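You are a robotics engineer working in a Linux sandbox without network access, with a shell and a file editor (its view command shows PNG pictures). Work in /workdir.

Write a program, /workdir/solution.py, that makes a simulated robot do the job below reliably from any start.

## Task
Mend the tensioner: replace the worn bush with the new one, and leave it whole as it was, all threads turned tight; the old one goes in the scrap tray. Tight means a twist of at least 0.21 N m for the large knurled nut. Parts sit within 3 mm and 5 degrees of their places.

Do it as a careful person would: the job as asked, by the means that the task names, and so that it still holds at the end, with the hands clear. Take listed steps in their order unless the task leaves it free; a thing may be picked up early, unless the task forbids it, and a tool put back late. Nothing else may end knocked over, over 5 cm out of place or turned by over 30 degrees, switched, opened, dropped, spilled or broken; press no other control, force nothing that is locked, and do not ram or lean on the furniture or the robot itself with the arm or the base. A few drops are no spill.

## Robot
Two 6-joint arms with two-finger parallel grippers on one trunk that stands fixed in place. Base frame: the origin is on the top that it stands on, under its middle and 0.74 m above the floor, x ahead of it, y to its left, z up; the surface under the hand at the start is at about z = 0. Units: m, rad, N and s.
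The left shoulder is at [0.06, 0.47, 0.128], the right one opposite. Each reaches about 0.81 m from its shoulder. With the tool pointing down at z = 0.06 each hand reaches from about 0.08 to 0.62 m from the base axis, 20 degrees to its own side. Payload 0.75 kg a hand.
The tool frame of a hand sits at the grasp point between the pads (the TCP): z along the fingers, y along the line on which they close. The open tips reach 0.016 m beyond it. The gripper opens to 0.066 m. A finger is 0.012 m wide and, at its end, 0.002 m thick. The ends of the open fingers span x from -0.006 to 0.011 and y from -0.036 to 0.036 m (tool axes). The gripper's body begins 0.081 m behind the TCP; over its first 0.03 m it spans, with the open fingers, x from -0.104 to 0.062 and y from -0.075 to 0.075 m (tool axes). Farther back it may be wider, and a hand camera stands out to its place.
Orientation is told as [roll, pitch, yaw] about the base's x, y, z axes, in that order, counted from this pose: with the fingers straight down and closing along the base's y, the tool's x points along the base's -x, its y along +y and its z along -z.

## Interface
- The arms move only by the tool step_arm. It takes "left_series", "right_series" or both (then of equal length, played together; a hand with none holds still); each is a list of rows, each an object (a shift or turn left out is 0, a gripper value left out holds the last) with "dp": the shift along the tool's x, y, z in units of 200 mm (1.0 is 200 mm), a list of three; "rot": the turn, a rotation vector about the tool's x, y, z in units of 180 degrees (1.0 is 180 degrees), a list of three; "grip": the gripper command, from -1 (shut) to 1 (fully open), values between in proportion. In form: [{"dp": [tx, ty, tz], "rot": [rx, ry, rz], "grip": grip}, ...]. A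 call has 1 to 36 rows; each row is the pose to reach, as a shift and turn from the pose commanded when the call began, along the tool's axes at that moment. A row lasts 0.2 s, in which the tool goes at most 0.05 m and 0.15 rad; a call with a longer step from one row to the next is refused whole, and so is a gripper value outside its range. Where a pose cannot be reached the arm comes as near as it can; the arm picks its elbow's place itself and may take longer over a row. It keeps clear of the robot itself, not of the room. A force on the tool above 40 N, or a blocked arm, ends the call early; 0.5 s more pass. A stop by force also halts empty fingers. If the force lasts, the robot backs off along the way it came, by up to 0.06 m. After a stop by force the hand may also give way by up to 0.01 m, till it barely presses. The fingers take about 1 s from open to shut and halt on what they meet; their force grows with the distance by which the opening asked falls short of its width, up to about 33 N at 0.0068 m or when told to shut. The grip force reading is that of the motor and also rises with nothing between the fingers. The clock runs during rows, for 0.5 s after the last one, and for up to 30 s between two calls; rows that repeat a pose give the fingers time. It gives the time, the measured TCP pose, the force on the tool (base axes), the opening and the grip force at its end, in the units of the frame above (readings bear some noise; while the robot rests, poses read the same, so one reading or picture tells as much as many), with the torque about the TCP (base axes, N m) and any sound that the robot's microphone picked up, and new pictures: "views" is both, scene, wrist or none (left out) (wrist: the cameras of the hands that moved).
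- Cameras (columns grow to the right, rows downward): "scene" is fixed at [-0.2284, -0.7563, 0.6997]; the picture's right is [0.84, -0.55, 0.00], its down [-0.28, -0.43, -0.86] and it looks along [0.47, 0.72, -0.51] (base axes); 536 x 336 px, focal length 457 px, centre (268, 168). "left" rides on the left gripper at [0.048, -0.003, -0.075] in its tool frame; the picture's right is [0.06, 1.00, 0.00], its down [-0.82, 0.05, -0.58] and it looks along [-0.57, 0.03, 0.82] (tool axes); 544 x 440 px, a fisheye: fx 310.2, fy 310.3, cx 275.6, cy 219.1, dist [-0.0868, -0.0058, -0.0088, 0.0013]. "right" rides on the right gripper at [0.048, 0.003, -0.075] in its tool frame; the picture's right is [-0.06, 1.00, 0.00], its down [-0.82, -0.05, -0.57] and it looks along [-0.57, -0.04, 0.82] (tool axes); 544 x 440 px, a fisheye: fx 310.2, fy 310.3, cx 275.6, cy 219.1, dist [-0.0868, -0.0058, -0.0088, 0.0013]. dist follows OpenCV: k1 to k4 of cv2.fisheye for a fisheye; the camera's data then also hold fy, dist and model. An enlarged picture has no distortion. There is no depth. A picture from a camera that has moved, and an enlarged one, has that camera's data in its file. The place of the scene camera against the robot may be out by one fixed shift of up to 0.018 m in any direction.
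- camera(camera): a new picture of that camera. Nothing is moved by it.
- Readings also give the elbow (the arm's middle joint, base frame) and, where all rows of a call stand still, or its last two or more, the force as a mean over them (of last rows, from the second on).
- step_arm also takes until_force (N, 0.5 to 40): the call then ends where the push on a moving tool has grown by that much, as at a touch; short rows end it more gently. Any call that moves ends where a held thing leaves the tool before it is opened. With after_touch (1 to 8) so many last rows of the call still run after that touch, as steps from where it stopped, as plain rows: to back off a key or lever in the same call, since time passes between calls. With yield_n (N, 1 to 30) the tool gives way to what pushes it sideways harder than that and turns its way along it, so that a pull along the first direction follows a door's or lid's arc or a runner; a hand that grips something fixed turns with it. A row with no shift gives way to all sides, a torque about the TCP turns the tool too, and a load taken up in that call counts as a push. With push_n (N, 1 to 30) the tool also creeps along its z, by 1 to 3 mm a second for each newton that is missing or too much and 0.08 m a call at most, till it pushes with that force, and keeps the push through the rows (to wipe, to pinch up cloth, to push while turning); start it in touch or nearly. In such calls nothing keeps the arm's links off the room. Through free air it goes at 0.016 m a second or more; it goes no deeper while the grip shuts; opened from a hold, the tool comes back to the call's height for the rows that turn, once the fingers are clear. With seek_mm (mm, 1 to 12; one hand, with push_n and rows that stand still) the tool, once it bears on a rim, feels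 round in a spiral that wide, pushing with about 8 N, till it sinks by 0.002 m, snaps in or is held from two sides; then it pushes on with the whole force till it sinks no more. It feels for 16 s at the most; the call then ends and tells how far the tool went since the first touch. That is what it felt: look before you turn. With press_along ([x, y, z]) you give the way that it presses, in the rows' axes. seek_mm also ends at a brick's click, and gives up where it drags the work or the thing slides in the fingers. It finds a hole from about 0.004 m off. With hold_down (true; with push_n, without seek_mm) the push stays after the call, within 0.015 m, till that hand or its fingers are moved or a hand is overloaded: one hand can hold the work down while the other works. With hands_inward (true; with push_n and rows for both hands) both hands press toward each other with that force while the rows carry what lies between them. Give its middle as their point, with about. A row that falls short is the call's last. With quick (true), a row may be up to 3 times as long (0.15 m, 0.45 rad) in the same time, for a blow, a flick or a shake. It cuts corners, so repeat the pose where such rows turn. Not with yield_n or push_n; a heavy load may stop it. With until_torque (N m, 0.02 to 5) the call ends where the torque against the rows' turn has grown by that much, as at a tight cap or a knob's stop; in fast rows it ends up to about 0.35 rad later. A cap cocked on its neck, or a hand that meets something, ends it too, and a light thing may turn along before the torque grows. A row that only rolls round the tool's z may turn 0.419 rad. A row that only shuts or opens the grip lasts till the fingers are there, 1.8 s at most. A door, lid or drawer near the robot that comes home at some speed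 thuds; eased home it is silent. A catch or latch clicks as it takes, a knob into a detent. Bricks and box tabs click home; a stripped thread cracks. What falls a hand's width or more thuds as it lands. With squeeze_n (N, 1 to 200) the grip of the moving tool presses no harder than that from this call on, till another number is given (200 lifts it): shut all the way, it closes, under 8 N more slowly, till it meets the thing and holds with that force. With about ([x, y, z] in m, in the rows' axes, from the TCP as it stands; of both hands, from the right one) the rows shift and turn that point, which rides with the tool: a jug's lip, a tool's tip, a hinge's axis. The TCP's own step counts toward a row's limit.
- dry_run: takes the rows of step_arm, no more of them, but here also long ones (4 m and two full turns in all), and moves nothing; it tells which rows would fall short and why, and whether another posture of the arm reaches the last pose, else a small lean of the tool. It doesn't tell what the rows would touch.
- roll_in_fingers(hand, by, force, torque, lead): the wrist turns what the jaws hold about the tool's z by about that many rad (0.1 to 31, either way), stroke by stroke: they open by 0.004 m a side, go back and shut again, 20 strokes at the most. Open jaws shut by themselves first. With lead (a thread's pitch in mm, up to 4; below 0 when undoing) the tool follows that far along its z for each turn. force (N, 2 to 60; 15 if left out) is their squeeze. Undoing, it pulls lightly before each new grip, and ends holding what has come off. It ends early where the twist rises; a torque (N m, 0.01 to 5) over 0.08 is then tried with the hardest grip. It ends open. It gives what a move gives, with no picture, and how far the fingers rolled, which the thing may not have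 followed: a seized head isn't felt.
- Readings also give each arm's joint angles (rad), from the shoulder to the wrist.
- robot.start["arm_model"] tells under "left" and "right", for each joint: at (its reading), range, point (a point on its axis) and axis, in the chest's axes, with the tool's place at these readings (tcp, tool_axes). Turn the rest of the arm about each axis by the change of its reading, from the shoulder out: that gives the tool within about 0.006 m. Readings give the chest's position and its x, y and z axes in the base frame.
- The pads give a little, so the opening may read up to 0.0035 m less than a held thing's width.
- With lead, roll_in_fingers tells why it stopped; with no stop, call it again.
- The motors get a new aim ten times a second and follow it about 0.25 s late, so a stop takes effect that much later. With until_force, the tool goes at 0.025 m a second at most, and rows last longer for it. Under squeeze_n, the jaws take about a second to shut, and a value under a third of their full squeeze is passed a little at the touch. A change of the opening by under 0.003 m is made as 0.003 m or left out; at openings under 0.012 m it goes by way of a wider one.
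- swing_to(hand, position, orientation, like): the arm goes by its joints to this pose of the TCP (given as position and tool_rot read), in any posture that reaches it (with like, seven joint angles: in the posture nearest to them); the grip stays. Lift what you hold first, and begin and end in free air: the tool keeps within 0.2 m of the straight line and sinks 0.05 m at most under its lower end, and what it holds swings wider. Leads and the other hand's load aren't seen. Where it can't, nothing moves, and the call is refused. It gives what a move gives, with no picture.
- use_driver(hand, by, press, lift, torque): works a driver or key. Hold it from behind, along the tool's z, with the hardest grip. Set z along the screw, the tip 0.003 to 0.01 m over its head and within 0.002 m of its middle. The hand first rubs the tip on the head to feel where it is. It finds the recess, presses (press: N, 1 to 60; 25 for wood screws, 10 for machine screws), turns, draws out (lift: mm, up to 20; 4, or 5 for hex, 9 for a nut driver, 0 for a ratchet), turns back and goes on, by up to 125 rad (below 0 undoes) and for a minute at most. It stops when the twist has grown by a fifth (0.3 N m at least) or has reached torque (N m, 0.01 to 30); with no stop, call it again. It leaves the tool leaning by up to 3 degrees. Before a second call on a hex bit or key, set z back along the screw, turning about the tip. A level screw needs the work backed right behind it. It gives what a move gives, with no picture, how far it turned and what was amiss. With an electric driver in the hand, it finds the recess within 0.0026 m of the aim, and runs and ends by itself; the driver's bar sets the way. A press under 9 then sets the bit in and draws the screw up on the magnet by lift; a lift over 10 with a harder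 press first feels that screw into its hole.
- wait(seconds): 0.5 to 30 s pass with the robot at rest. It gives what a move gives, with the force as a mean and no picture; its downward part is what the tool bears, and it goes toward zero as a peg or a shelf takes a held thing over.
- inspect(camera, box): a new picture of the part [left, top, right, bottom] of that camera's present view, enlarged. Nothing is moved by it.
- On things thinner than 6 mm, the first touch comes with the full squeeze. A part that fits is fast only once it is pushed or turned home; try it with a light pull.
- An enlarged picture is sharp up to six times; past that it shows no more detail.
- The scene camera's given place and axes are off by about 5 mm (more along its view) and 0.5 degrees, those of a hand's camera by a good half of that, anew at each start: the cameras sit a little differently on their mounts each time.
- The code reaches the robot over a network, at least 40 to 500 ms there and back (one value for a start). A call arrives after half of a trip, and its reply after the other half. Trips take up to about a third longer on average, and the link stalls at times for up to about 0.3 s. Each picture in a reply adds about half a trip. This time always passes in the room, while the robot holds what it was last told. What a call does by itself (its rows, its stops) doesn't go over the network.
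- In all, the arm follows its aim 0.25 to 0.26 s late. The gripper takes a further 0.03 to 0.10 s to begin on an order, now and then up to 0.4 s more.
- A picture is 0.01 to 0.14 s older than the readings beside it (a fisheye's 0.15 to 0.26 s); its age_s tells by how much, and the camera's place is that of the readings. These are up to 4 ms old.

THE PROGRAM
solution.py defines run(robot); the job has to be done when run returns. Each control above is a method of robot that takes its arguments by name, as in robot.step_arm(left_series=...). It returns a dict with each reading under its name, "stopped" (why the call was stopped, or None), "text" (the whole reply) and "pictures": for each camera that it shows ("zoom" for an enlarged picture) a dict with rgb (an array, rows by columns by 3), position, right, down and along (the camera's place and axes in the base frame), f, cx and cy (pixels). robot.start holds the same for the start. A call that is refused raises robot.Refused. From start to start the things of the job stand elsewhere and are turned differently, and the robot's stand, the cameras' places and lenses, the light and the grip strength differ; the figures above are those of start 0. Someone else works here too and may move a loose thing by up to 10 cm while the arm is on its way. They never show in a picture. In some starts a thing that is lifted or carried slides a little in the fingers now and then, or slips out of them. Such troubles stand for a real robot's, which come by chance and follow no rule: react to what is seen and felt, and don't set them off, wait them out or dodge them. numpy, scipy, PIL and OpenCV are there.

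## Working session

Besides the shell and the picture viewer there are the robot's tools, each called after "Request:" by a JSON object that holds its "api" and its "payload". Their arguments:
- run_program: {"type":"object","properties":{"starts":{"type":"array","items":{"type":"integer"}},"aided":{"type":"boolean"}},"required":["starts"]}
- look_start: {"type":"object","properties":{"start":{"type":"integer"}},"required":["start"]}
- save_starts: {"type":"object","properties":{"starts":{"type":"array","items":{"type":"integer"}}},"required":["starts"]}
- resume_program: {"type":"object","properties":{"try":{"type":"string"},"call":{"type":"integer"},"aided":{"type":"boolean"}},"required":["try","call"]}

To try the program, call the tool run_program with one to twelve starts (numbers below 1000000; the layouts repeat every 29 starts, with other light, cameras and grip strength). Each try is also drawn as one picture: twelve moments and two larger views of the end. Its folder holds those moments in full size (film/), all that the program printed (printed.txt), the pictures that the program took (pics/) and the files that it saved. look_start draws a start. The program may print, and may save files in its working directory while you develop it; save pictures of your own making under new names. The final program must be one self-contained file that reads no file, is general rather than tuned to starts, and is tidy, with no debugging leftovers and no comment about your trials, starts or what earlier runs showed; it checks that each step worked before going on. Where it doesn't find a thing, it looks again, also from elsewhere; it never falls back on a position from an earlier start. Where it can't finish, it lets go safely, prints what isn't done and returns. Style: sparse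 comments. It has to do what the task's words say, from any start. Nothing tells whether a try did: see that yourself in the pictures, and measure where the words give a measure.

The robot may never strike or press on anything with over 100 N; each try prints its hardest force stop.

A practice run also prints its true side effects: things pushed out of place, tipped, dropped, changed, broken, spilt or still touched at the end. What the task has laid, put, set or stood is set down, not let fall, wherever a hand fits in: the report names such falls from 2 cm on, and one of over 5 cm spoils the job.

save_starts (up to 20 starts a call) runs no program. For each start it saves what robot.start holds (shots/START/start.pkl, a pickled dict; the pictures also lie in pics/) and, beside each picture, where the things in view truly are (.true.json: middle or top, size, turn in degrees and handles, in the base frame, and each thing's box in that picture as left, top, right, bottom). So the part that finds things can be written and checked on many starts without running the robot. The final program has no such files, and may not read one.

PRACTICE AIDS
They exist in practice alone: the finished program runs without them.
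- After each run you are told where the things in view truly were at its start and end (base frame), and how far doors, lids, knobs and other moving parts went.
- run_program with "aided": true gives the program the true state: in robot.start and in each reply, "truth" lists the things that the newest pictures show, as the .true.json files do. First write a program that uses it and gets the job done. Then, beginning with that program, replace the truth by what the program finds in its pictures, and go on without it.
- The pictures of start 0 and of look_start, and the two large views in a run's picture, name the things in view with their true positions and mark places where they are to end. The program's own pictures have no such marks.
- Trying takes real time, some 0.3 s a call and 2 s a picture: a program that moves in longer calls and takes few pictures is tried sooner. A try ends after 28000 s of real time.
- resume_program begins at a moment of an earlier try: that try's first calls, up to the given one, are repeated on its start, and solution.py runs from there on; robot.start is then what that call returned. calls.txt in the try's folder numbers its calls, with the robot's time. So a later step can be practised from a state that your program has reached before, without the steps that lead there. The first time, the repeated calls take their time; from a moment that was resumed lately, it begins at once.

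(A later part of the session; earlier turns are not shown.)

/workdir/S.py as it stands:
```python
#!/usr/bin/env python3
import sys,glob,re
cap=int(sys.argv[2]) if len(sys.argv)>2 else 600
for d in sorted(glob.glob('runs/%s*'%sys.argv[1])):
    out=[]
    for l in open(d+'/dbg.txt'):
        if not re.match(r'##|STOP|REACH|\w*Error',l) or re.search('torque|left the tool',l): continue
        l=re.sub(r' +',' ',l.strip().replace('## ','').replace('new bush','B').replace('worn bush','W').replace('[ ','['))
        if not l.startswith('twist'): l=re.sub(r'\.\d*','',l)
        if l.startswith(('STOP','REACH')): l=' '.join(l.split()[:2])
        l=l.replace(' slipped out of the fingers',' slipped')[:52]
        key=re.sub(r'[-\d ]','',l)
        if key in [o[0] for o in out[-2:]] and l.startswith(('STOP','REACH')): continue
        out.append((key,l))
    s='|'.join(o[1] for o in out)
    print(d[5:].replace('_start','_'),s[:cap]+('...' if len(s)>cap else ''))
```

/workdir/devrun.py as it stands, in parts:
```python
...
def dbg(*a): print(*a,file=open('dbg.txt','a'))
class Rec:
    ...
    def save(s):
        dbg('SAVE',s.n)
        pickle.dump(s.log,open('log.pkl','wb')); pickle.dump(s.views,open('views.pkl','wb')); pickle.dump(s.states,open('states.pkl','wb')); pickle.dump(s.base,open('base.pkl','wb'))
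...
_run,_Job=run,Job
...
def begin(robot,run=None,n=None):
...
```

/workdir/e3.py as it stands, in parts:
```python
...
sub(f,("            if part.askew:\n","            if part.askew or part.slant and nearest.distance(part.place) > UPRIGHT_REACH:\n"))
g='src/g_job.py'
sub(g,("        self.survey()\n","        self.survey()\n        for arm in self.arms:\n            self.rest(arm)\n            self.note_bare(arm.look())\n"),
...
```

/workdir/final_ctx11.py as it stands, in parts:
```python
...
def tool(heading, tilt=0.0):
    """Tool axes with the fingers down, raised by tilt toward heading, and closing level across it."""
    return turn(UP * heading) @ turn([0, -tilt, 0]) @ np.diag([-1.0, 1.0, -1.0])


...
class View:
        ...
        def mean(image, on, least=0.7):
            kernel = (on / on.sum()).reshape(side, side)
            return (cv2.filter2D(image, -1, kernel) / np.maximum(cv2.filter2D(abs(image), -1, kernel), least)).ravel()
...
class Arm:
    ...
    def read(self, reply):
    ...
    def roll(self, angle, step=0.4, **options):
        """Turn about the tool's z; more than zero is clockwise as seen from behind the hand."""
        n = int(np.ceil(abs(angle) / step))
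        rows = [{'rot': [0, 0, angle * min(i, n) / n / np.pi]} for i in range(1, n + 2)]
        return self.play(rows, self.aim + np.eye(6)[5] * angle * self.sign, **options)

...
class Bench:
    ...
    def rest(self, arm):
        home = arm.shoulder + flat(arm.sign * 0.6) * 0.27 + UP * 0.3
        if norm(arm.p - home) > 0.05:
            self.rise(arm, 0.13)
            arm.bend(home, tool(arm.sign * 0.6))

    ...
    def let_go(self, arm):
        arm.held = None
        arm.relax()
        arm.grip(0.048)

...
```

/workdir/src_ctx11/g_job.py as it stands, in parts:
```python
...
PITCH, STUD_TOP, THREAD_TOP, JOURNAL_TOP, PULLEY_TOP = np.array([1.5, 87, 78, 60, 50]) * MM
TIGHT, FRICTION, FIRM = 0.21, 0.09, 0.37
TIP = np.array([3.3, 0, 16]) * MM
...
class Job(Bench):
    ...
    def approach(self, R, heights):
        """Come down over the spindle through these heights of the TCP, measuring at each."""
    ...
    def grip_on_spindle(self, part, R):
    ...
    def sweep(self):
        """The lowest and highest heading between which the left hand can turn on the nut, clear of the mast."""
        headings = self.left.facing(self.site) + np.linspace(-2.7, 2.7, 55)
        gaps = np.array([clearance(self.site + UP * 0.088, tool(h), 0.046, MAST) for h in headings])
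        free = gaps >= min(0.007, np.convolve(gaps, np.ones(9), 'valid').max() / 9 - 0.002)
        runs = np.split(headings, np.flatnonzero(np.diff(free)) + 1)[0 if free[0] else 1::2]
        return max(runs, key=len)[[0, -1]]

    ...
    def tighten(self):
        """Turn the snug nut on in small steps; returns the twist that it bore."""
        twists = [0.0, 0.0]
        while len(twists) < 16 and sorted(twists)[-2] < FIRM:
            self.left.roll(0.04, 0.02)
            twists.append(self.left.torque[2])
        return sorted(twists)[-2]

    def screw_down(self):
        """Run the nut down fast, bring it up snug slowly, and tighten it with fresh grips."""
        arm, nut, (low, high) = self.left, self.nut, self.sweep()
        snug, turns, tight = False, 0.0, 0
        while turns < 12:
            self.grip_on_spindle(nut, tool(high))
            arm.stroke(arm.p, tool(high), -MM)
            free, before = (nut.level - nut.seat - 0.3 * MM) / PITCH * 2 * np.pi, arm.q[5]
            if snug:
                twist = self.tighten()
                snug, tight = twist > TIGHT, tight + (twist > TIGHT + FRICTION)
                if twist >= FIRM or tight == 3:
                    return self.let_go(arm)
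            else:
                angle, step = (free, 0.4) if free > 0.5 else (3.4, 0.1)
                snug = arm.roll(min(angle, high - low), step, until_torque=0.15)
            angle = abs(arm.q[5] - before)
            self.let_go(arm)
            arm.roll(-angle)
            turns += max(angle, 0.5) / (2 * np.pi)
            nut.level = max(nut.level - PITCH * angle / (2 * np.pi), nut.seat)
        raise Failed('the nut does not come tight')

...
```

Request:
{"api": "run_program", "payload": {"starts": [4000,4002,4004,4009], "aided": true}}

```text
start 4000: the program ran to its end; ended at 228 s after 232 calls; force stops 0; side effects: none; picture: runs/070_start4000/film.png
truly, at the start (base frame, m): jockey pulley middle [0.26, 0.09, 0.037], turned -90.0 degrees; new bush middle [0.218, -0.039, 0.017], turned -139.0 degrees; steel end collar middle [0.26, 0.09, 0.065], turned -90.0 degrees; large knurled nut middle [0.26, 0.09, 0.077], turned -90.0 degrees; worn bush middle [0.26, 0.09, 0.043], turned -90.0 degrees; scrap tray top [0.365, -0.216, 0.004], turned -112.0 degrees; scrap tray middle [0.365, -0.216, 0.015], turned -112.0 degrees; leaflet middle [0.555, 0.161, 0.133], turned -82.0 degrees
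truly, at the end (base frame, m): jockey pulley middle [0.26, 0.09, 0.037], turned -90.0 degrees; new bush middle [0.218, -0.039, 0.017], turned -139.0 degrees; steel end collar middle [0.26, 0.09, 0.065], turned -90.0 degrees; large knurled nut middle [0.26, 0.09, 0.077], turned -84.0 degrees; worn bush middle [0.26, 0.09, 0.043], turned -90.0 degrees; scrap tray top [0.365, -0.216, 0.004], turned -112.0 degrees; leaflet middle [0.555, 0.161, 0.133], turned -82.0 degrees; scrap tray middle [0.365, -0.216, 0.015], turned -112.0 degrees

start 4002: the program ran to its end; ended at 174 s after 235 calls; force stops 0; side effects: none; picture: runs/070_start4002/film.png
truly, at the start (base frame, m): jockey pulley middle [0.16, 0.09, 0.037], turned -90.0 degrees; new bush middle [0.075, 0.152, 0.017], turned -11.0 degrees; steel end collar middle [0.16, 0.09, 0.065], turned -90.0 degrees; large knurled nut middle [0.16, 0.09, 0.077], turned -90.0 degrees; worn bush middle [0.16, 0.09, 0.043], turned -90.0 degrees; scrap tray top [0.139, -0.085, 0.004], turned -115.0 degrees; leaflet middle [0.462, 0.148, 0.133], turned -77.0 degrees; scrap tray middle [0.139, -0.085, 0.015], turned -115.0 degrees; axle grease tin middle [0.55, 0.56, 0.035], turned -5.0 degrees
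truly, at the end (base frame, m): jockey pulley middle [0.16, 0.09, 0.037], turned -90.0 degrees; new bush middle [0.075, 0.152, 0.017], turned -11.0 degrees; steel end collar middle [0.16, 0.09, 0.065], turned -90.0 degrees; large knurled nut middle [0.16, 0.09, 0.077], turned -80.0 degrees; worn bush middle [0.16, 0.09, 0.043], turned -90.0 degrees; scrap tray top [0.139, -0.085, 0.004], turned -115.0 degrees; scrap tray middle [0.139, -0.085, 0.015], turned -115.0 degrees; leaflet middle [0.462, 0.148, 0.133], turned -77.0 degrees; bronze billet middle [0.56, -0.41, 0.031], turned -90.0 degrees

start 4004: the program ran to its end; ended at 172 s after 232 calls; force stops 0; side effects: none; picture: runs/070_start4004/film.png
truly, at the start (base frame, m): jockey pulley middle [0.26, 0.09, 0.037], turned -90.0 degrees; new bush middle [0.135, -0.063, 0.017], turned 81.0 degrees; steel end collar middle [0.26, 0.09, 0.065], turned -90.0 degrees; large knurled nut middle [0.26, 0.09, 0.077], turned -90.0 degrees; worn bush middle [0.26, 0.09, 0.043], turned -90.0 degrees; scrap tray top [0.278, -0.234, 0.004], turned -118.0 degrees; leaflet middle [0.516, 0.009, 0.133], turned -88.0 degrees; scrap tray middle [0.278, -0.234, 0.015], turned -118.0 degrees
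truly, at the end (base frame, m): jockey pulley middle [0.26, 0.09, 0.037], turned -90.0 degrees; new bush middle [0.135, -0.063, 0.017], turned 81.0 degrees; steel end collar middle [0.26, 0.09, 0.065], turned -90.0 degrees; large knurled nut middle [0.26, 0.09, 0.077], turned -94.0 degrees; worn bush middle [0.26, 0.09, 0.043], turned -90.0 degrees; scrap tray top [0.278, -0.234, 0.004], turned -118.0 degrees; leaflet middle [0.516, 0.009, 0.133], turned -88.0 degrees; scrap tray middle [0.278, -0.234, 0.015], turned -118.0 degrees

start 4009: the program ran to its end; ended at 222 s after 235 calls; force stops 0; side effects: none; picture: runs/070_start4009/film.png
truly, at the start (base frame, m): jockey pulley middle [0.26, 0.09, 0.037], turned -90.0 degrees; new bush middle [0.181, 0.078, 0.017], turned -148.0 degrees; steel end collar middle [0.26, 0.09, 0.065], turned -90.0 degrees; large knurled nut middle [0.26, 0.09, 0.077], turned -90.0 degrees; worn bush middle [0.26, 0.09, 0.043], turned -90.0 degrees; scrap tray top [0.33, -0.186, 0.004], turned -60.0 degrees; scrap tray middle [0.33, -0.186, 0.015], turned -60.0 degrees; leaflet middle [0.577, 0.202, 0.133], turned -76.0 degrees
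truly, at the end (base frame, m): jockey pulley middle [0.26, 0.09, 0.037], turned -90.0 degrees; new bush middle [0.181, 0.078, 0.017], turned -148.0 degrees; steel end collar middle [0.26, 0.09, 0.065], turned -90.0 degrees; large knurled nut middle [0.26, 0.09, 0.077], turned -95.0 degrees; worn bush middle [0.26, 0.09, 0.043], turned -90.0 degrees; scrap tray top [0.33, -0.186, 0.004], turned -60.0 degrees; scrap tray middle [0.33, -0.186, 0.015], turned -60.0 degrees; leaflet middle [0.577, 0.202, 0.133], turned -76.0 degrees
```

```bash
cd /workdir && for d in $(ls -d runs/* | tail -n 4); do echo $d; grep '## go' $d/dbg.txt; done
```

```text
runs/070_start4000
## go 0.02 [-90] 0:4 2:13 [-91] 12:20 28:28 [-92] 43:29 58:32 84:34 [-93] 103:31 122:35 138:31 155:42 176:38 197:42 213:48 232:38 250:49 279:35 304:36 323:33 347:24 [-94] 368:22 393:28 407:24 431:22 447:35 463:33 487:28 498:37 513:39 543:35
## go 0.04 [-94] 0:-4 0:31 33:36 77:36 119:31 159:29 190:38 [-95] 229:43 267:44 314:38 365:27 405:28 438:29 483:25 511:38
## go 0.04 [-95] 0:-8 4:25 33:41 66:41 111:36 153:32 194:38 225:45 265:41 [-96] 309:39 356:32 402:33 436:30 477:31 512:38
## go -0.015 [-96] 0:-1 0:9 2:26 6:31 20:34 34:34 56:39 [-95] 65:38 81:39 91:39 110:40 124:40 138:41 152:41 164:40 184:35 203:37 [-94] 226:35 245:27 257:26 278:24 292:26 304:22 322:21 328:29 342:30 353:36 370:35 383:38 400:37 409:35 [-93] 424:38 [-92] 447:29 [-91] 466:28 [-89] 505:12 [-88] 515:11 [-87] 540:5 [-86] 547:3 559:12 [-84] 583:3
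runs/070_start4002
## go 0.02 [-90] 0:-2 1:17 [-91] 12:25 24:24 [-92] 38:32 [-93] 49:32 71:39 97:34 118:29 136:36 161:26 187:24 207:25 225:26 248:26 260:25 279:31 302:34 317:37 [-94] 335:35 350:39 382:30 395:32 422:32 446:27 461:29 485:27 502:34 520:36 541:36
## go 0.04 [-94] 0:1 9:33 30:43 63:47 112:41 161:23 208:24 241:35 283:29 323:31 353:45 396:40 [-95] 426:40 480:34 513:41
## go 0.04 [-95] 0:-2 9:28 33:40 75:38 112:40 160:31 208:25 249:29 288:29 319:33 359:33 401:34 435:36 483:29 520:35
## go -0.015 [-95] 0:-1 0:15 1:21 12:33 27:30 31:38 49:35 58:46 87:32 89:41 108:41 124:43 140:41 155:39 177:34 192:27 [-94] 199:40 213:42 225:42 241:40 260:46 269:46 287:45 295:44 311:53 326:44 340:46 [-93] 363:37 [-91] 384:27 [-89] 429:5 [-88] 443:2 [-87] 465:-0 [-86] 479:2 [-85] 493:1 [-84] 506:1 [-83] 522:1 528:10 [-82] 549:6 [-81] 567:5 [-80] 587:2
runs/070_start4004
## go 0.02 [-90] 0:5 0:17 [-91] 14:20 [-92] 30:30 44:36 63:38 72:42 [-93] 96:43 119:40 134:47 152:44 180:44 204:33 220:36 260:26 279:24 297:27 309:30 332:31 349:26 367:28 384:34 409:33 [-94] 419:42 446:36 458:40 493:32 504:32 522:35 543:30
## go 0.04 [-94] 0:2 5:23 42:29 73:40 111:42 147:46 192:35 238:30 286:32 325:23 363:34 397:35 426:36 476:31 516:36
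## go 0.04 [-95] 0:-2 9:29 43:31 80:37 103:52 134:55 173:61 220:58 276:49 302:41 340:48 379:54 [-96] 443:32 480:41 508:51
## go -0.015 [-96] 0:-2 0:8 1:24 5:27 14:43 [-95] 24:38 46:34 67:34 83:27 90:36 105:39 118:36 133:36 150:40 160:47 180:40 189:43 204:43 222:42 234:43 257:40 [-94] 270:35 286:38 303:34 324:34 343:26 365:27 370:30 382:30 396:35 415:32 428:32 437:34 454:35 474:38 482:38 494:42 508:35 518:41 543:35
runs/070_start4009
## go 0.02 [-90] 0:1 7:11 [-91] 17:21 [-92] 31:25 46:30 [-93] 59:32 85:31 105:24 124:28 145:28 166:26 183:25 204:33 217:32 239:39 [-94] 251:43 277:34 285:49 [-95] 307:52 321:49 338:51 359:53 377:53 408:46 438:36 [-96] 466:29 482:35 494:49 517:38 529:50
## go 0.04 [-96] 0:-1 14:29 49:22 85:28 116:42 155:37 203:32 245:30 281:35 315:43 348:37 [-97] 393:46 448:33 488:31 529:24
## go 0.04 [-97] 0:-3 9:23 47:33 84:39 121:39 164:37 206:27 245:30 281:35 318:39 353:46 400:39 442:37 491:33 529:28
## go -0.015 [-97] 0:6 2:12 0:30 2:32 14:40 31:39 45:37 64:33 82:38 101:25 115:33 138:30 150:25 167:21 [-96] 187:21 192:27 211:20 216:32 237:27 253:35 265:35 283:28 290:39 305:30 314:38 340:28 347:42 366:31 372:39 [-95] 399:33 420:32 424:33 443:29 462:30 466:38 487:36 492:40 515:35 518:42 541:41
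```

```bash
cd /workdir && python3 - <<'E'
p='src/g_job.py'; s=open(p).read()
s=s.replace("TIGHT, FRICTION, FIRM = 0.21, 0.09, 0.37","TIGHT, FRICTION, FIRM = 0.21, 0.09, 0.5")
s=s.replace('"""Turn the snug nut on in small steps; returns the twist that it bore."""','"""Turn the snug nut on in small steps, also while the grip slides on it; returns the twist that it bore."""')
s=s.replace("if twist >= FIRM or tight == 3:","if twist >= FIRM or tight == 2:")
open(p,'w').write(s)
E
diff src_ctx11/g_job.py src/g_job.py
cat > exp_meas3.py <<'E'
import traceback
def run(robot):
  global Job
  J=begin(robot); Job=lambda r: J
  try:
    _run(RB)
    low,high=J.sweep(); A=J.left; R=tool((low+high)/2)
    J.approach(R,(0.15,0.112)); J.grip_on_spindle(J.nut,R)
    q0=A.q[5]; out=[]; T=[]
    for i in range(50):
      A.roll(-0.008,0.02); T.append(-A.torque[2]); out.append('%.0f:%.0f'%(abs(A.q[5]-q0)*1e3,T[-1]*100))
    dbg('undo',' '.join(out)); dbg('## undo held %.2f end %.2f'%(np.convolve(T,np.ones(4)/4,'valid').max(),np.mean(T[-5:])))
    J.let_go(A); J.rest(A)
  except Exception as e: dbg(traceback.format_exc()); print(repr(e))
  finally: dbg('===== end',RB.n,RB.last['time_s']); RB.save()
E
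./mk.sh exp_meas3.py
```

```text
4c4
< TIGHT, FRICTION, FIRM = 0.21, 0.09, 0.37
---
> TIGHT, FRICTION, FIRM = 0.21, 0.09, 0.5
319c319
<         """Turn the snug nut on in small steps; returns the twist that it bore."""
---
>         """Turn the snug nut on in small steps, also while the grip slides on it; returns the twist that it bore."""
337c337
<                 if twist >= FIRM or tight == 3:
---
>                 if twist >= FIRM or tight == 2:
```

Request:
{"api": "run_program", "payload": {"starts": [4012,4013,4014,4015,4016,4017,4018,4019,4020,4021], "aided": true}}

```text
start 4012: the program ran to its end; ended at 853 s after 629 calls; force stops 0; side effects: none; picture: runs/071_start4012/film.png
truly, at the start (base frame, m): jockey pulley middle [0.26, 0.04, 0.037], turned -90.0 degrees; new bush middle [0.375, 0.028, 0.017], turned 125.0 degrees; steel end collar middle [0.26, 0.04, 0.065], turned -90.0 degrees; large knurled nut middle [0.26, 0.04, 0.077], turned -90.0 degrees; worn bush middle [0.26, 0.04, 0.043], turned -90.0 degrees; scrap tray top [0.246, -0.242, 0.004], turned -97.0 degrees; leaflet middle [0.52, 0.094, 0.133], turned -91.0 degrees; scrap tray middle [0.246, -0.242, 0.015], turned -97.0 degrees
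truly, at the end (base frame, m): jockey pulley middle [0.26, 0.04, 0.037], turned -96.0 degrees; new bush middle [0.26, 0.04, 0.043], turned -156.0 degrees; steel end collar middle [0.259, 0.04, 0.065], turned -87.0 degrees; large knurled nut middle [0.26, 0.04, 0.077], turned -98.0 degrees; worn bush middle [0.24, -0.245, 0.021], turned 97.0 degrees; scrap tray top [0.246, -0.242, 0.004], turned -97.0 degrees; scrap tray middle [0.246, -0.242, 0.015], turned -97.0 degrees; leaflet middle [0.52, 0.094, 0.133], turned -91.0 degrees
The bush is replaced and the nut is tight.

start 4013: the program ran to its end; ended at 1120 s after 640 calls; force stops 0; side effects: none; picture: runs/071_start4013/film.png
truly, at the start (base frame, m): jockey pulley middle [0.11, -0.01, 0.037], turned -90.0 degrees; new bush middle [0.059, -0.097, 0.017], turned 48.0 degrees; large knurled nut middle [0.11, -0.01, 0.077], turned -90.0 degrees; worn bush middle [0.11, -0.01, 0.043], turned -90.0 degrees; scrap tray top [0.01, -0.254, 0.004], turned -75.0 degrees; axle grease tin middle [0.5, 0.46, 0.035], turned -5.0 degrees; bronze billet middle [0.51, -0.51, 0.031], turned -90.0 degrees
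truly, at the end (base frame, m): jockey pulley middle [0.11, -0.01, 0.037], turned -96.0 degrees; new bush middle [0.11, -0.01, 0.043], turned 89.0 degrees; steel end collar middle [0.11, -0.009, 0.065], turned -101.0 degrees; large knurled nut middle [0.11, -0.01, 0.077], turned -89.0 degrees; worn bush middle [0.012, -0.254, 0.021], turned -89.0 degrees; scrap tray top [0.01, -0.254, 0.004], turned -75.0 degrees; leaflet middle [0.378, 0.047, 0.133], turned -98.0 degrees; axle grease tin middle [0.5, 0.46, 0.035], turned -5.0 degrees; bronze billet middle [0.51, -0.51, 0.031], turned -90.0 degrees; scrap tray middle [0.01, -0.254, 0.015], turned -75.0 degrees
The bush is replaced and the nut is tight.

start 4014: the program ran to its end; ended at 928 s after 705 calls; force stops 0; side effects: none; picture: runs/071_start4014/film.png
truly, at the start (base frame, m): jockey pulley middle [0.26, -0.01, 0.037], turned -90.0 degrees; new bush middle [0.343, 0.025, 0.017], turned -92.0 degrees; steel end collar middle [0.26, -0.01, 0.065], turned -90.0 degrees; large knurled nut middle [0.26, -0.01, 0.077], turned -90.0 degrees; worn bush middle [0.26, -0.01, 0.043], turned -90.0 degrees; scrap tray top [0.353, -0.314, 0.004], turned -106.0 degrees; scrap tray middle [0.353, -0.314, 0.015], turned -106.0 degrees; leaflet middle [0.592, -0.023, 0.133], turned -100.0 degrees
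truly, at the end (base frame, m): jockey pulley middle [0.26, -0.01, 0.037], turned -101.0 degrees; new bush middle [0.26, -0.01, 0.043], turned -160.0 degrees; steel end collar middle [0.26, -0.01, 0.065], turned -87.0 degrees; large knurled nut middle [0.26, -0.01, 0.077], turned -91.0 degrees; worn bush middle [0.353, -0.317, 0.021], turned 111.0 degrees; scrap tray top [0.353, -0.314, 0.004], turned -106.0 degrees; scrap tray middle [0.353, -0.314, 0.015], turned -106.0 degrees
The bush is replaced and the nut is tight.

start 4015: the program ran to its end; ended at 1111 s after 701 calls; force stops 0; side effects: none; picture: runs/071_start4015/film.png
truly, at the start (base frame, m): jockey pulley middle [0.11, 0.09, 0.037], turned -90.0 degrees; new bush middle [0.19, 0.052, 0.017], turned 89.0 degrees; steel end collar middle [0.11, 0.09, 0.065], turned -90.0 degrees; large knurled nut middle [0.11, 0.09, 0.077], turned -90.0 degrees; worn bush middle [0.11, 0.09, 0.043], turned -90.0 degrees; scrap tray top [0.021, -0.157, 0.004], turned -87.0 degrees; leaflet middle [0.337, 0.061, 0.133], turned -89.0 degrees; scrap tray middle [0.021, -0.157, 0.015], turned -87.0 degrees; axle grease tin middle [0.5, 0.56, 0.035], turned -5.0 degrees
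truly, at the end (base frame, m): jockey pulley middle [0.11, 0.09, 0.037], turned -90.0 degrees; new bush middle [0.11, 0.09, 0.043], turned 124.0 degrees; steel end collar middle [0.11, 0.09, 0.065], turned -90.0 degrees; large knurled nut middle [0.11, 0.09, 0.077], turned -85.0 degrees; worn bush middle [0.024, -0.158, 0.021], turned 61.0 degrees; scrap tray top [0.021, -0.157, 0.004], turned -87.0 degrees; leaflet middle [0.337, 0.061, 0.133], turned -89.0 degrees; bronze billet middle [0.51, -0.41, 0.031], turned -90.0 degrees; axle grease tin middle [0.5, 0.56, 0.035], turned -5.0 degrees; scrap tray middle [0.021, -0.157, 0.015], turned -87.0 degrees
The bush is replaced and the nut is tight.

start 4016: the program ran to its end; ended at 937 s after 596 calls; force stops 0; side effects: none; picture: runs/071_start4016/film.png
truly, at the start (base frame, m): jockey pulley middle [0.26, 0.09, 0.037], turned -90.0 degrees; new bush middle [0.161, 0.098, 0.017], turned 56.0 degrees; steel end collar middle [0.26, 0.09, 0.065], turned -90.0 degrees; large knurled nut middle [0.26, 0.09, 0.077], turned -90.0 degrees; worn bush middle [0.26, 0.09, 0.043], turned -90.0 degrees; scrap tray top [0.233, -0.179, 0.004], turned -55.0 degrees; scrap tray middle [0.233, -0.179, 0.015], turned -55.0 degrees; leaflet middle [0.518, 0.124, 0.133], turned -78.0 degrees
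truly, at the end (base frame, m): jockey pulley middle [0.26, 0.09, 0.037], turned -87.0 degrees; new bush middle [0.26, 0.09, 0.043], turned 74.0 degrees; steel end collar middle [0.26, 0.09, 0.065], turned -89.0 degrees; large knurled nut middle [0.26, 0.09, 0.077], turned -70.0 degrees; worn bush middle [0.232, -0.176, 0.021], turned 134.0 degrees; scrap tray top [0.233, -0.179, 0.004], turned -55.0 degrees; scrap tray middle [0.233, -0.179, 0.015], turned -55.0 degrees; leaflet middle [0.518, 0.124, 0.133], turned -78.0 degrees
The bush is replaced and the nut is tight.

start 4017: the program ran to its end; ended at 894 s after 629 calls; force stops 0; side effects: none; picture: runs/071_start4017/film.png
truly, at the start (base frame, m): jockey pulley middle [0.21, 0.09, 0.037], turned -90.0 degrees; new bush middle [0.294, 0.091, 0.017], turned -85.0 degrees; steel end collar middle [0.21, 0.09, 0.065], turned -90.0 degrees; large knurled nut middle [0.21, 0.09, 0.077], turned -90.0 degrees; worn bush middle [0.21, 0.09, 0.043], turned -90.0 degrees; scrap tray top [0.299, -0.107, 0.004], turned -75.0 degrees; leaflet middle [0.459, 0.218, 0.133], turned -99.0 degrees; scrap tray middle [0.299, -0.107, 0.015], turned -75.0 degrees
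truly, at the end (base frame, m): jockey pulley middle [0.21, 0.09, 0.037], turned -81.0 degrees; new bush middle [0.21, 0.09, 0.043], turned 1.0 degrees; steel end collar middle [0.21, 0.09, 0.065], turned -88.0 degrees; large knurled nut middle [0.21, 0.09, 0.077], turned -80.0 degrees; worn bush middle [0.297, -0.108, 0.021], turned 80.0 degrees; scrap tray top [0.299, -0.107, 0.004], turned -75.0 degrees; leaflet middle [0.459, 0.218, 0.133], turned -99.0 degrees; scrap tray middle [0.299, -0.107, 0.015], turned -75.0 degrees; bronze billet middle [0.61, -0.41, 0.031], turned -90.0 degrees
The bush is replaced and the nut is tight.

start 4018: the program ran to its end; ended at 797 s after 612 calls; force stops 0; side effects: none; picture: runs/071_start4018/film.png
truly, at the start (base frame, m): jockey pulley middle [0.21, 0.04, 0.037], turned -90.0 degrees; new bush middle [0.129, -0.014, 0.017], turned -30.0 degrees; steel end collar middle [0.21, 0.04, 0.065], turned -90.0 degrees; large knurled nut middle [0.21, 0.04, 0.077], turned -90.0 degrees; worn bush middle [0.21, 0.04, 0.043], turned -90.0 degrees; scrap tray top [0.337, -0.186, 0.004], turned -86.0 degrees; scrap tray middle [0.337, -0.186, 0.015], turned -86.0 degrees; leaflet middle [0.542, -0.063, 0.133], turned -97.0 degrees
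truly, at the end (base frame, m): jockey pulley middle [0.21, 0.04, 0.037], turned -77.0 degrees; new bush middle [0.21, 0.04, 0.043], turned 45.0 degrees; steel end collar middle [0.21, 0.04, 0.065], turned -90.0 degrees; large knurled nut middle [0.21, 0.04, 0.077], turned -88.0 degrees; worn bush middle [0.335, -0.188, 0.021], turned 47.0 degrees; scrap tray top [0.337, -0.186, 0.004], turned -86.0 degrees; scrap tray middle [0.337, -0.186, 0.015], turned -86.0 degrees; leaflet middle [0.542, -0.063, 0.133], turned -97.0 degrees
The bush is replaced and the nut is tight.

start 4019: the program ran to its end; ended at 827 s after 622 calls; force stops 0; side effects: none; picture: runs/071_start4019/film.png
truly, at the start (base frame, m): jockey pulley middle [0.21, 0.04, 0.037], turned -90.0 degrees; new bush middle [0.193, -0.093, 0.017], turned 25.0 degrees; steel end collar middle [0.21, 0.04, 0.065], turned -90.0 degrees; large knurled nut middle [0.21, 0.04, 0.077], turned -90.0 degrees; worn bush middle [0.21, 0.04, 0.043], turned -90.0 degrees; scrap tray top [0.328, -0.223, 0.004], turned -102.0 degrees; scrap tray middle [0.328, -0.223, 0.015], turned -102.0 degrees; leaflet middle [0.56, 0.002, 0.133], turned -93.0 degrees
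truly, at the end (base frame, m): jockey pulley middle [0.21, 0.04, 0.037], turned -96.0 degrees; new bush middle [0.21, 0.04, 0.043], turned 27.0 degrees; steel end collar middle [0.21, 0.04, 0.065], turned -88.0 degrees; large knurled nut middle [0.21, 0.04, 0.077], turned -102.0 degrees; worn bush middle [0.327, -0.227, 0.021], turned 139.0 degrees; scrap tray top [0.328, -0.223, 0.004], turned -102.0 degrees; scrap tray middle [0.328, -0.223, 0.015], turned -102.0 degrees
The bush is replaced and the nut is tight.

start 4020: the program ran to its end; ended at 796 s after 592 calls; force stops 0; side effects: none; picture: runs/071_start4020/film.png
truly, at the start (base frame, m): jockey pulley middle [0.26, 0.09, 0.037], turned -90.0 degrees; new bush middle [0.171, 0.081, 0.017], turned 155.0 degrees; steel end collar middle [0.26, 0.09, 0.065], turned -90.0 degrees; large knurled nut middle [0.26, 0.09, 0.077], turned -90.0 degrees; worn bush middle [0.26, 0.09, 0.043], turned -90.0 degrees; scrap tray top [0.325, -0.154, 0.004], turned -92.0 degrees; scrap tray middle [0.325, -0.154, 0.015], turned -92.0 degrees; leaflet middle [0.571, 0.076, 0.133], turned -79.0 degrees
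truly, at the end (base frame, m): jockey pulley middle [0.26, 0.09, 0.037], turned -91.0 degrees; new bush middle [0.26, 0.09, 0.043], turned 120.0 degrees; steel end collar middle [0.259, 0.09, 0.065], turned -88.0 degrees; large knurled nut middle [0.26, 0.09, 0.077], turned -93.0 degrees; worn bush middle [0.324, -0.155, 0.021], turned 107.0 degrees; scrap tray top [0.325, -0.154, 0.004], turned -92.0 degrees; scrap tray middle [0.325, -0.154, 0.015], turned -92.0 degrees; leaflet middle [0.571, 0.076, 0.133], turned -79.0 degrees
The bush is replaced and the nut is tight.

start 4021: the program ran to its end; ended at 756 s after 617 calls; force stops 0; side effects: none; picture: runs/071_start4021/film.png
truly, at the start (base frame, m): jockey pulley middle [0.26, 0.09, 0.037], turned -90.0 degrees; new bush middle [0.341, 0.122, 0.017], turned -171.0 degrees; steel end collar middle [0.26, 0.09, 0.065], turned -90.0 degrees; large knurled nut middle [0.26, 0.09, 0.077], turned -90.0 degrees; worn bush middle [0.26, 0.09, 0.043], turned -90.0 degrees; scrap tray top [0.34, -0.149, 0.004], turned -121.0 degrees; scrap tray middle [0.34, -0.149, 0.015], turned -121.0 degrees; leaflet middle [0.584, 0.048, 0.133], turned -88.0 degrees
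truly, at the end (base frame, m): jockey pulley middle [0.26, 0.09, 0.037], turned -86.0 degrees; new bush middle [0.26, 0.09, 0.043], turned 134.0 degrees; steel end collar middle [0.26, 0.09, 0.065], turned -90.0 degrees; large knurled nut middle [0.26, 0.09, 0.077], turned -84.0 degrees; worn bush middle [0.336, -0.153, 0.021], turned 117.0 degrees; scrap tray top [0.34, -0.149, 0.004], turned -121.0 degrees; scrap tray middle [0.34, -0.149, 0.015], turned -121.0 degrees
The bush is replaced and the nut is tight.
```

```bash
cd /workdir; ./S.py 071
```

```text
071_4012 twist 0.40|twist 0.38|undo held 0 end 0
071_4013 twist 0.40|twist 0.44|undo held 0 end 0
071_4014 FAILED 112 the collar slipped|twist 0.36|twist 0.37|undo held 0 end 0
071_4015 no pick B|twist 0.40|twist 0.46|undo held 0 end 0
071_4016 no pick W|twist 0.45|twist 0.52|undo held 0 end 0
071_4017 no pick B|twist 0.39|twist 0.42|undo held 0 end 0
071_4018 twist 0.45|twist 0.43|undo held 0 end 0
071_4019 twist 0.40|twist 0.40|undo held 0 end 0
071_4020 twist 0.47|twist 0.44|undo held 0 end 0
071_4021 twist 0.44|twist 0.47|undo held 0 end 0
```

```bash
cd /workdir; for d in runs/071_*; do echo $d $(grep '## undo' $d/dbg.txt); grep '^undo' $d/dbg.txt | tr ' ' '\n' | tail -n +2 | cut -d: -f2 | tr '\n' ' '; echo; done
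```

```text
runs/071_start4012 ## undo held 0.32 end 0.08
-1 8 15 21 25 21 23 28 27 17 29 31 29 21 30 29 27 17 33 30 27 30 21 28 30 33 26 27 29 32 35 27 36 28 25 31 22 12 21 12 20 11 17 18 15 7 15 7 5 6 
runs/071_start4013 ## undo held 0.31 end 0.07
1 10 17 22 19 28 27 22 23 24 25 22 21 25 22 25 23 25 29 23 26 25 26 30 30 30 26 28 29 35 33 26 19 17 10 3 5 5 4 9 9 6 4 4 6 9 7 5 8 4 
runs/071_start4014 ## undo held 0.35 end 0.05
2 4 14 24 27 28 33 32 24 22 27 35 24 32 34 32 29 32 32 29 37 33 37 32 30 36 39 35 30 26 13 8 5 3 1 5 5 7 3 6 4 10 2 4 9 5 6 7 3 5 
runs/071_start4015 ## undo held 0.32 end 0.06
-3 7 10 23 20 23 26 30 26 27 28 28 30 33 27 26 30 30 30 34 31 33 23 17 14 14 12 9 6 6 2 10 9 6 9 6 3 8 1 4 11 5 5 4 9 9 8 5 3 7 
runs/071_start4016 ## undo held 0.40 end 0.02
2 4 11 19 25 28 36 44 37 37 41 39 38 28 30 31 35 38 43 32 40 39 30 33 29 27 14 6 2 9 10 3 5 5 5 4 5 1 -0 1 2 3 -3 3 2 5 1 1 -0 2 
runs/071_start4017 ## undo held 0.35 end 0.06
-5 6 19 19 26 25 29 33 29 26 29 32 33 35 26 30 33 38 23 24 33 31 35 33 34 33 33 27 41 35 31 31 33 29 31 34 26 29 34 25 32 27 11 14 10 10 6 5 5 5 
runs/071_start4018 ## undo held 0.39 end 0.07
4 13 22 25 27 26 27 29 33 33 31 29 34 34 34 35 34 36 38 35 39 38 41 35 40 37 31 28 24 14 11 10 6 9 9 7 6 6 8 1 1 8 5 -0 7 9 6 5 9 7 
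runs/071_start4019 ## undo held 0.27 end 0.09
-0 10 18 26 25 30 28 23 21 25 22 20 25 26 24 21 22 24 29 19 24 25 24 22 31 24 23 24 26 26 25 28 26 22 29 27 27 26 21 20 17 15 13 9 9 12 8 8 8 10 
runs/071_start4020 ## undo held 0.40 end 0.09
11 8 19 24 33 28 43 35 34 40 38 43 36 38 42 37 40 42 40 34 33 34 36 38 33 34 34 34 29 29 34 27 29 28 26 15 20 28 27 31 20 22 14 13 11 10 6 8 9 10 
runs/071_start4021 ## undo held 0.45 end 0.04
5 8 14 24 29 41 38 35 39 41 38 45 43 46 44 45 40 34 44 46 43 21 22 16 18 14 5 9 10 4 11 8 -1 8 7 3 10 13 4 4 9 9 4 10 4 -1 7 5 7 4 
```

```bash
cd /workdir && cat src/*.py > solution.py && cp solution.py final_ctx11b.py && python3 -c "
import ast;s=open('solution.py').read();ast.parse(s);print(len(s.splitlines()),max(map(len,s.splitlines())))" && diff final_ctx11.py solution.py
```

```text
1608 120
1166c1166
< TIGHT, FRICTION, FIRM = 0.21, 0.09, 0.37
---
> TIGHT, FRICTION, FIRM = 0.21, 0.09, 0.5
1481c1481
<         """Turn the snug nut on in small steps; returns the twist that it bore."""
---
>         """Turn the snug nut on in small steps, also while the grip slides on it; returns the twist that it bore."""
1499c1499
<                 if twist >= FIRM or tight == 3:
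---
>                 if twist >= FIRM or tight == 2:
```

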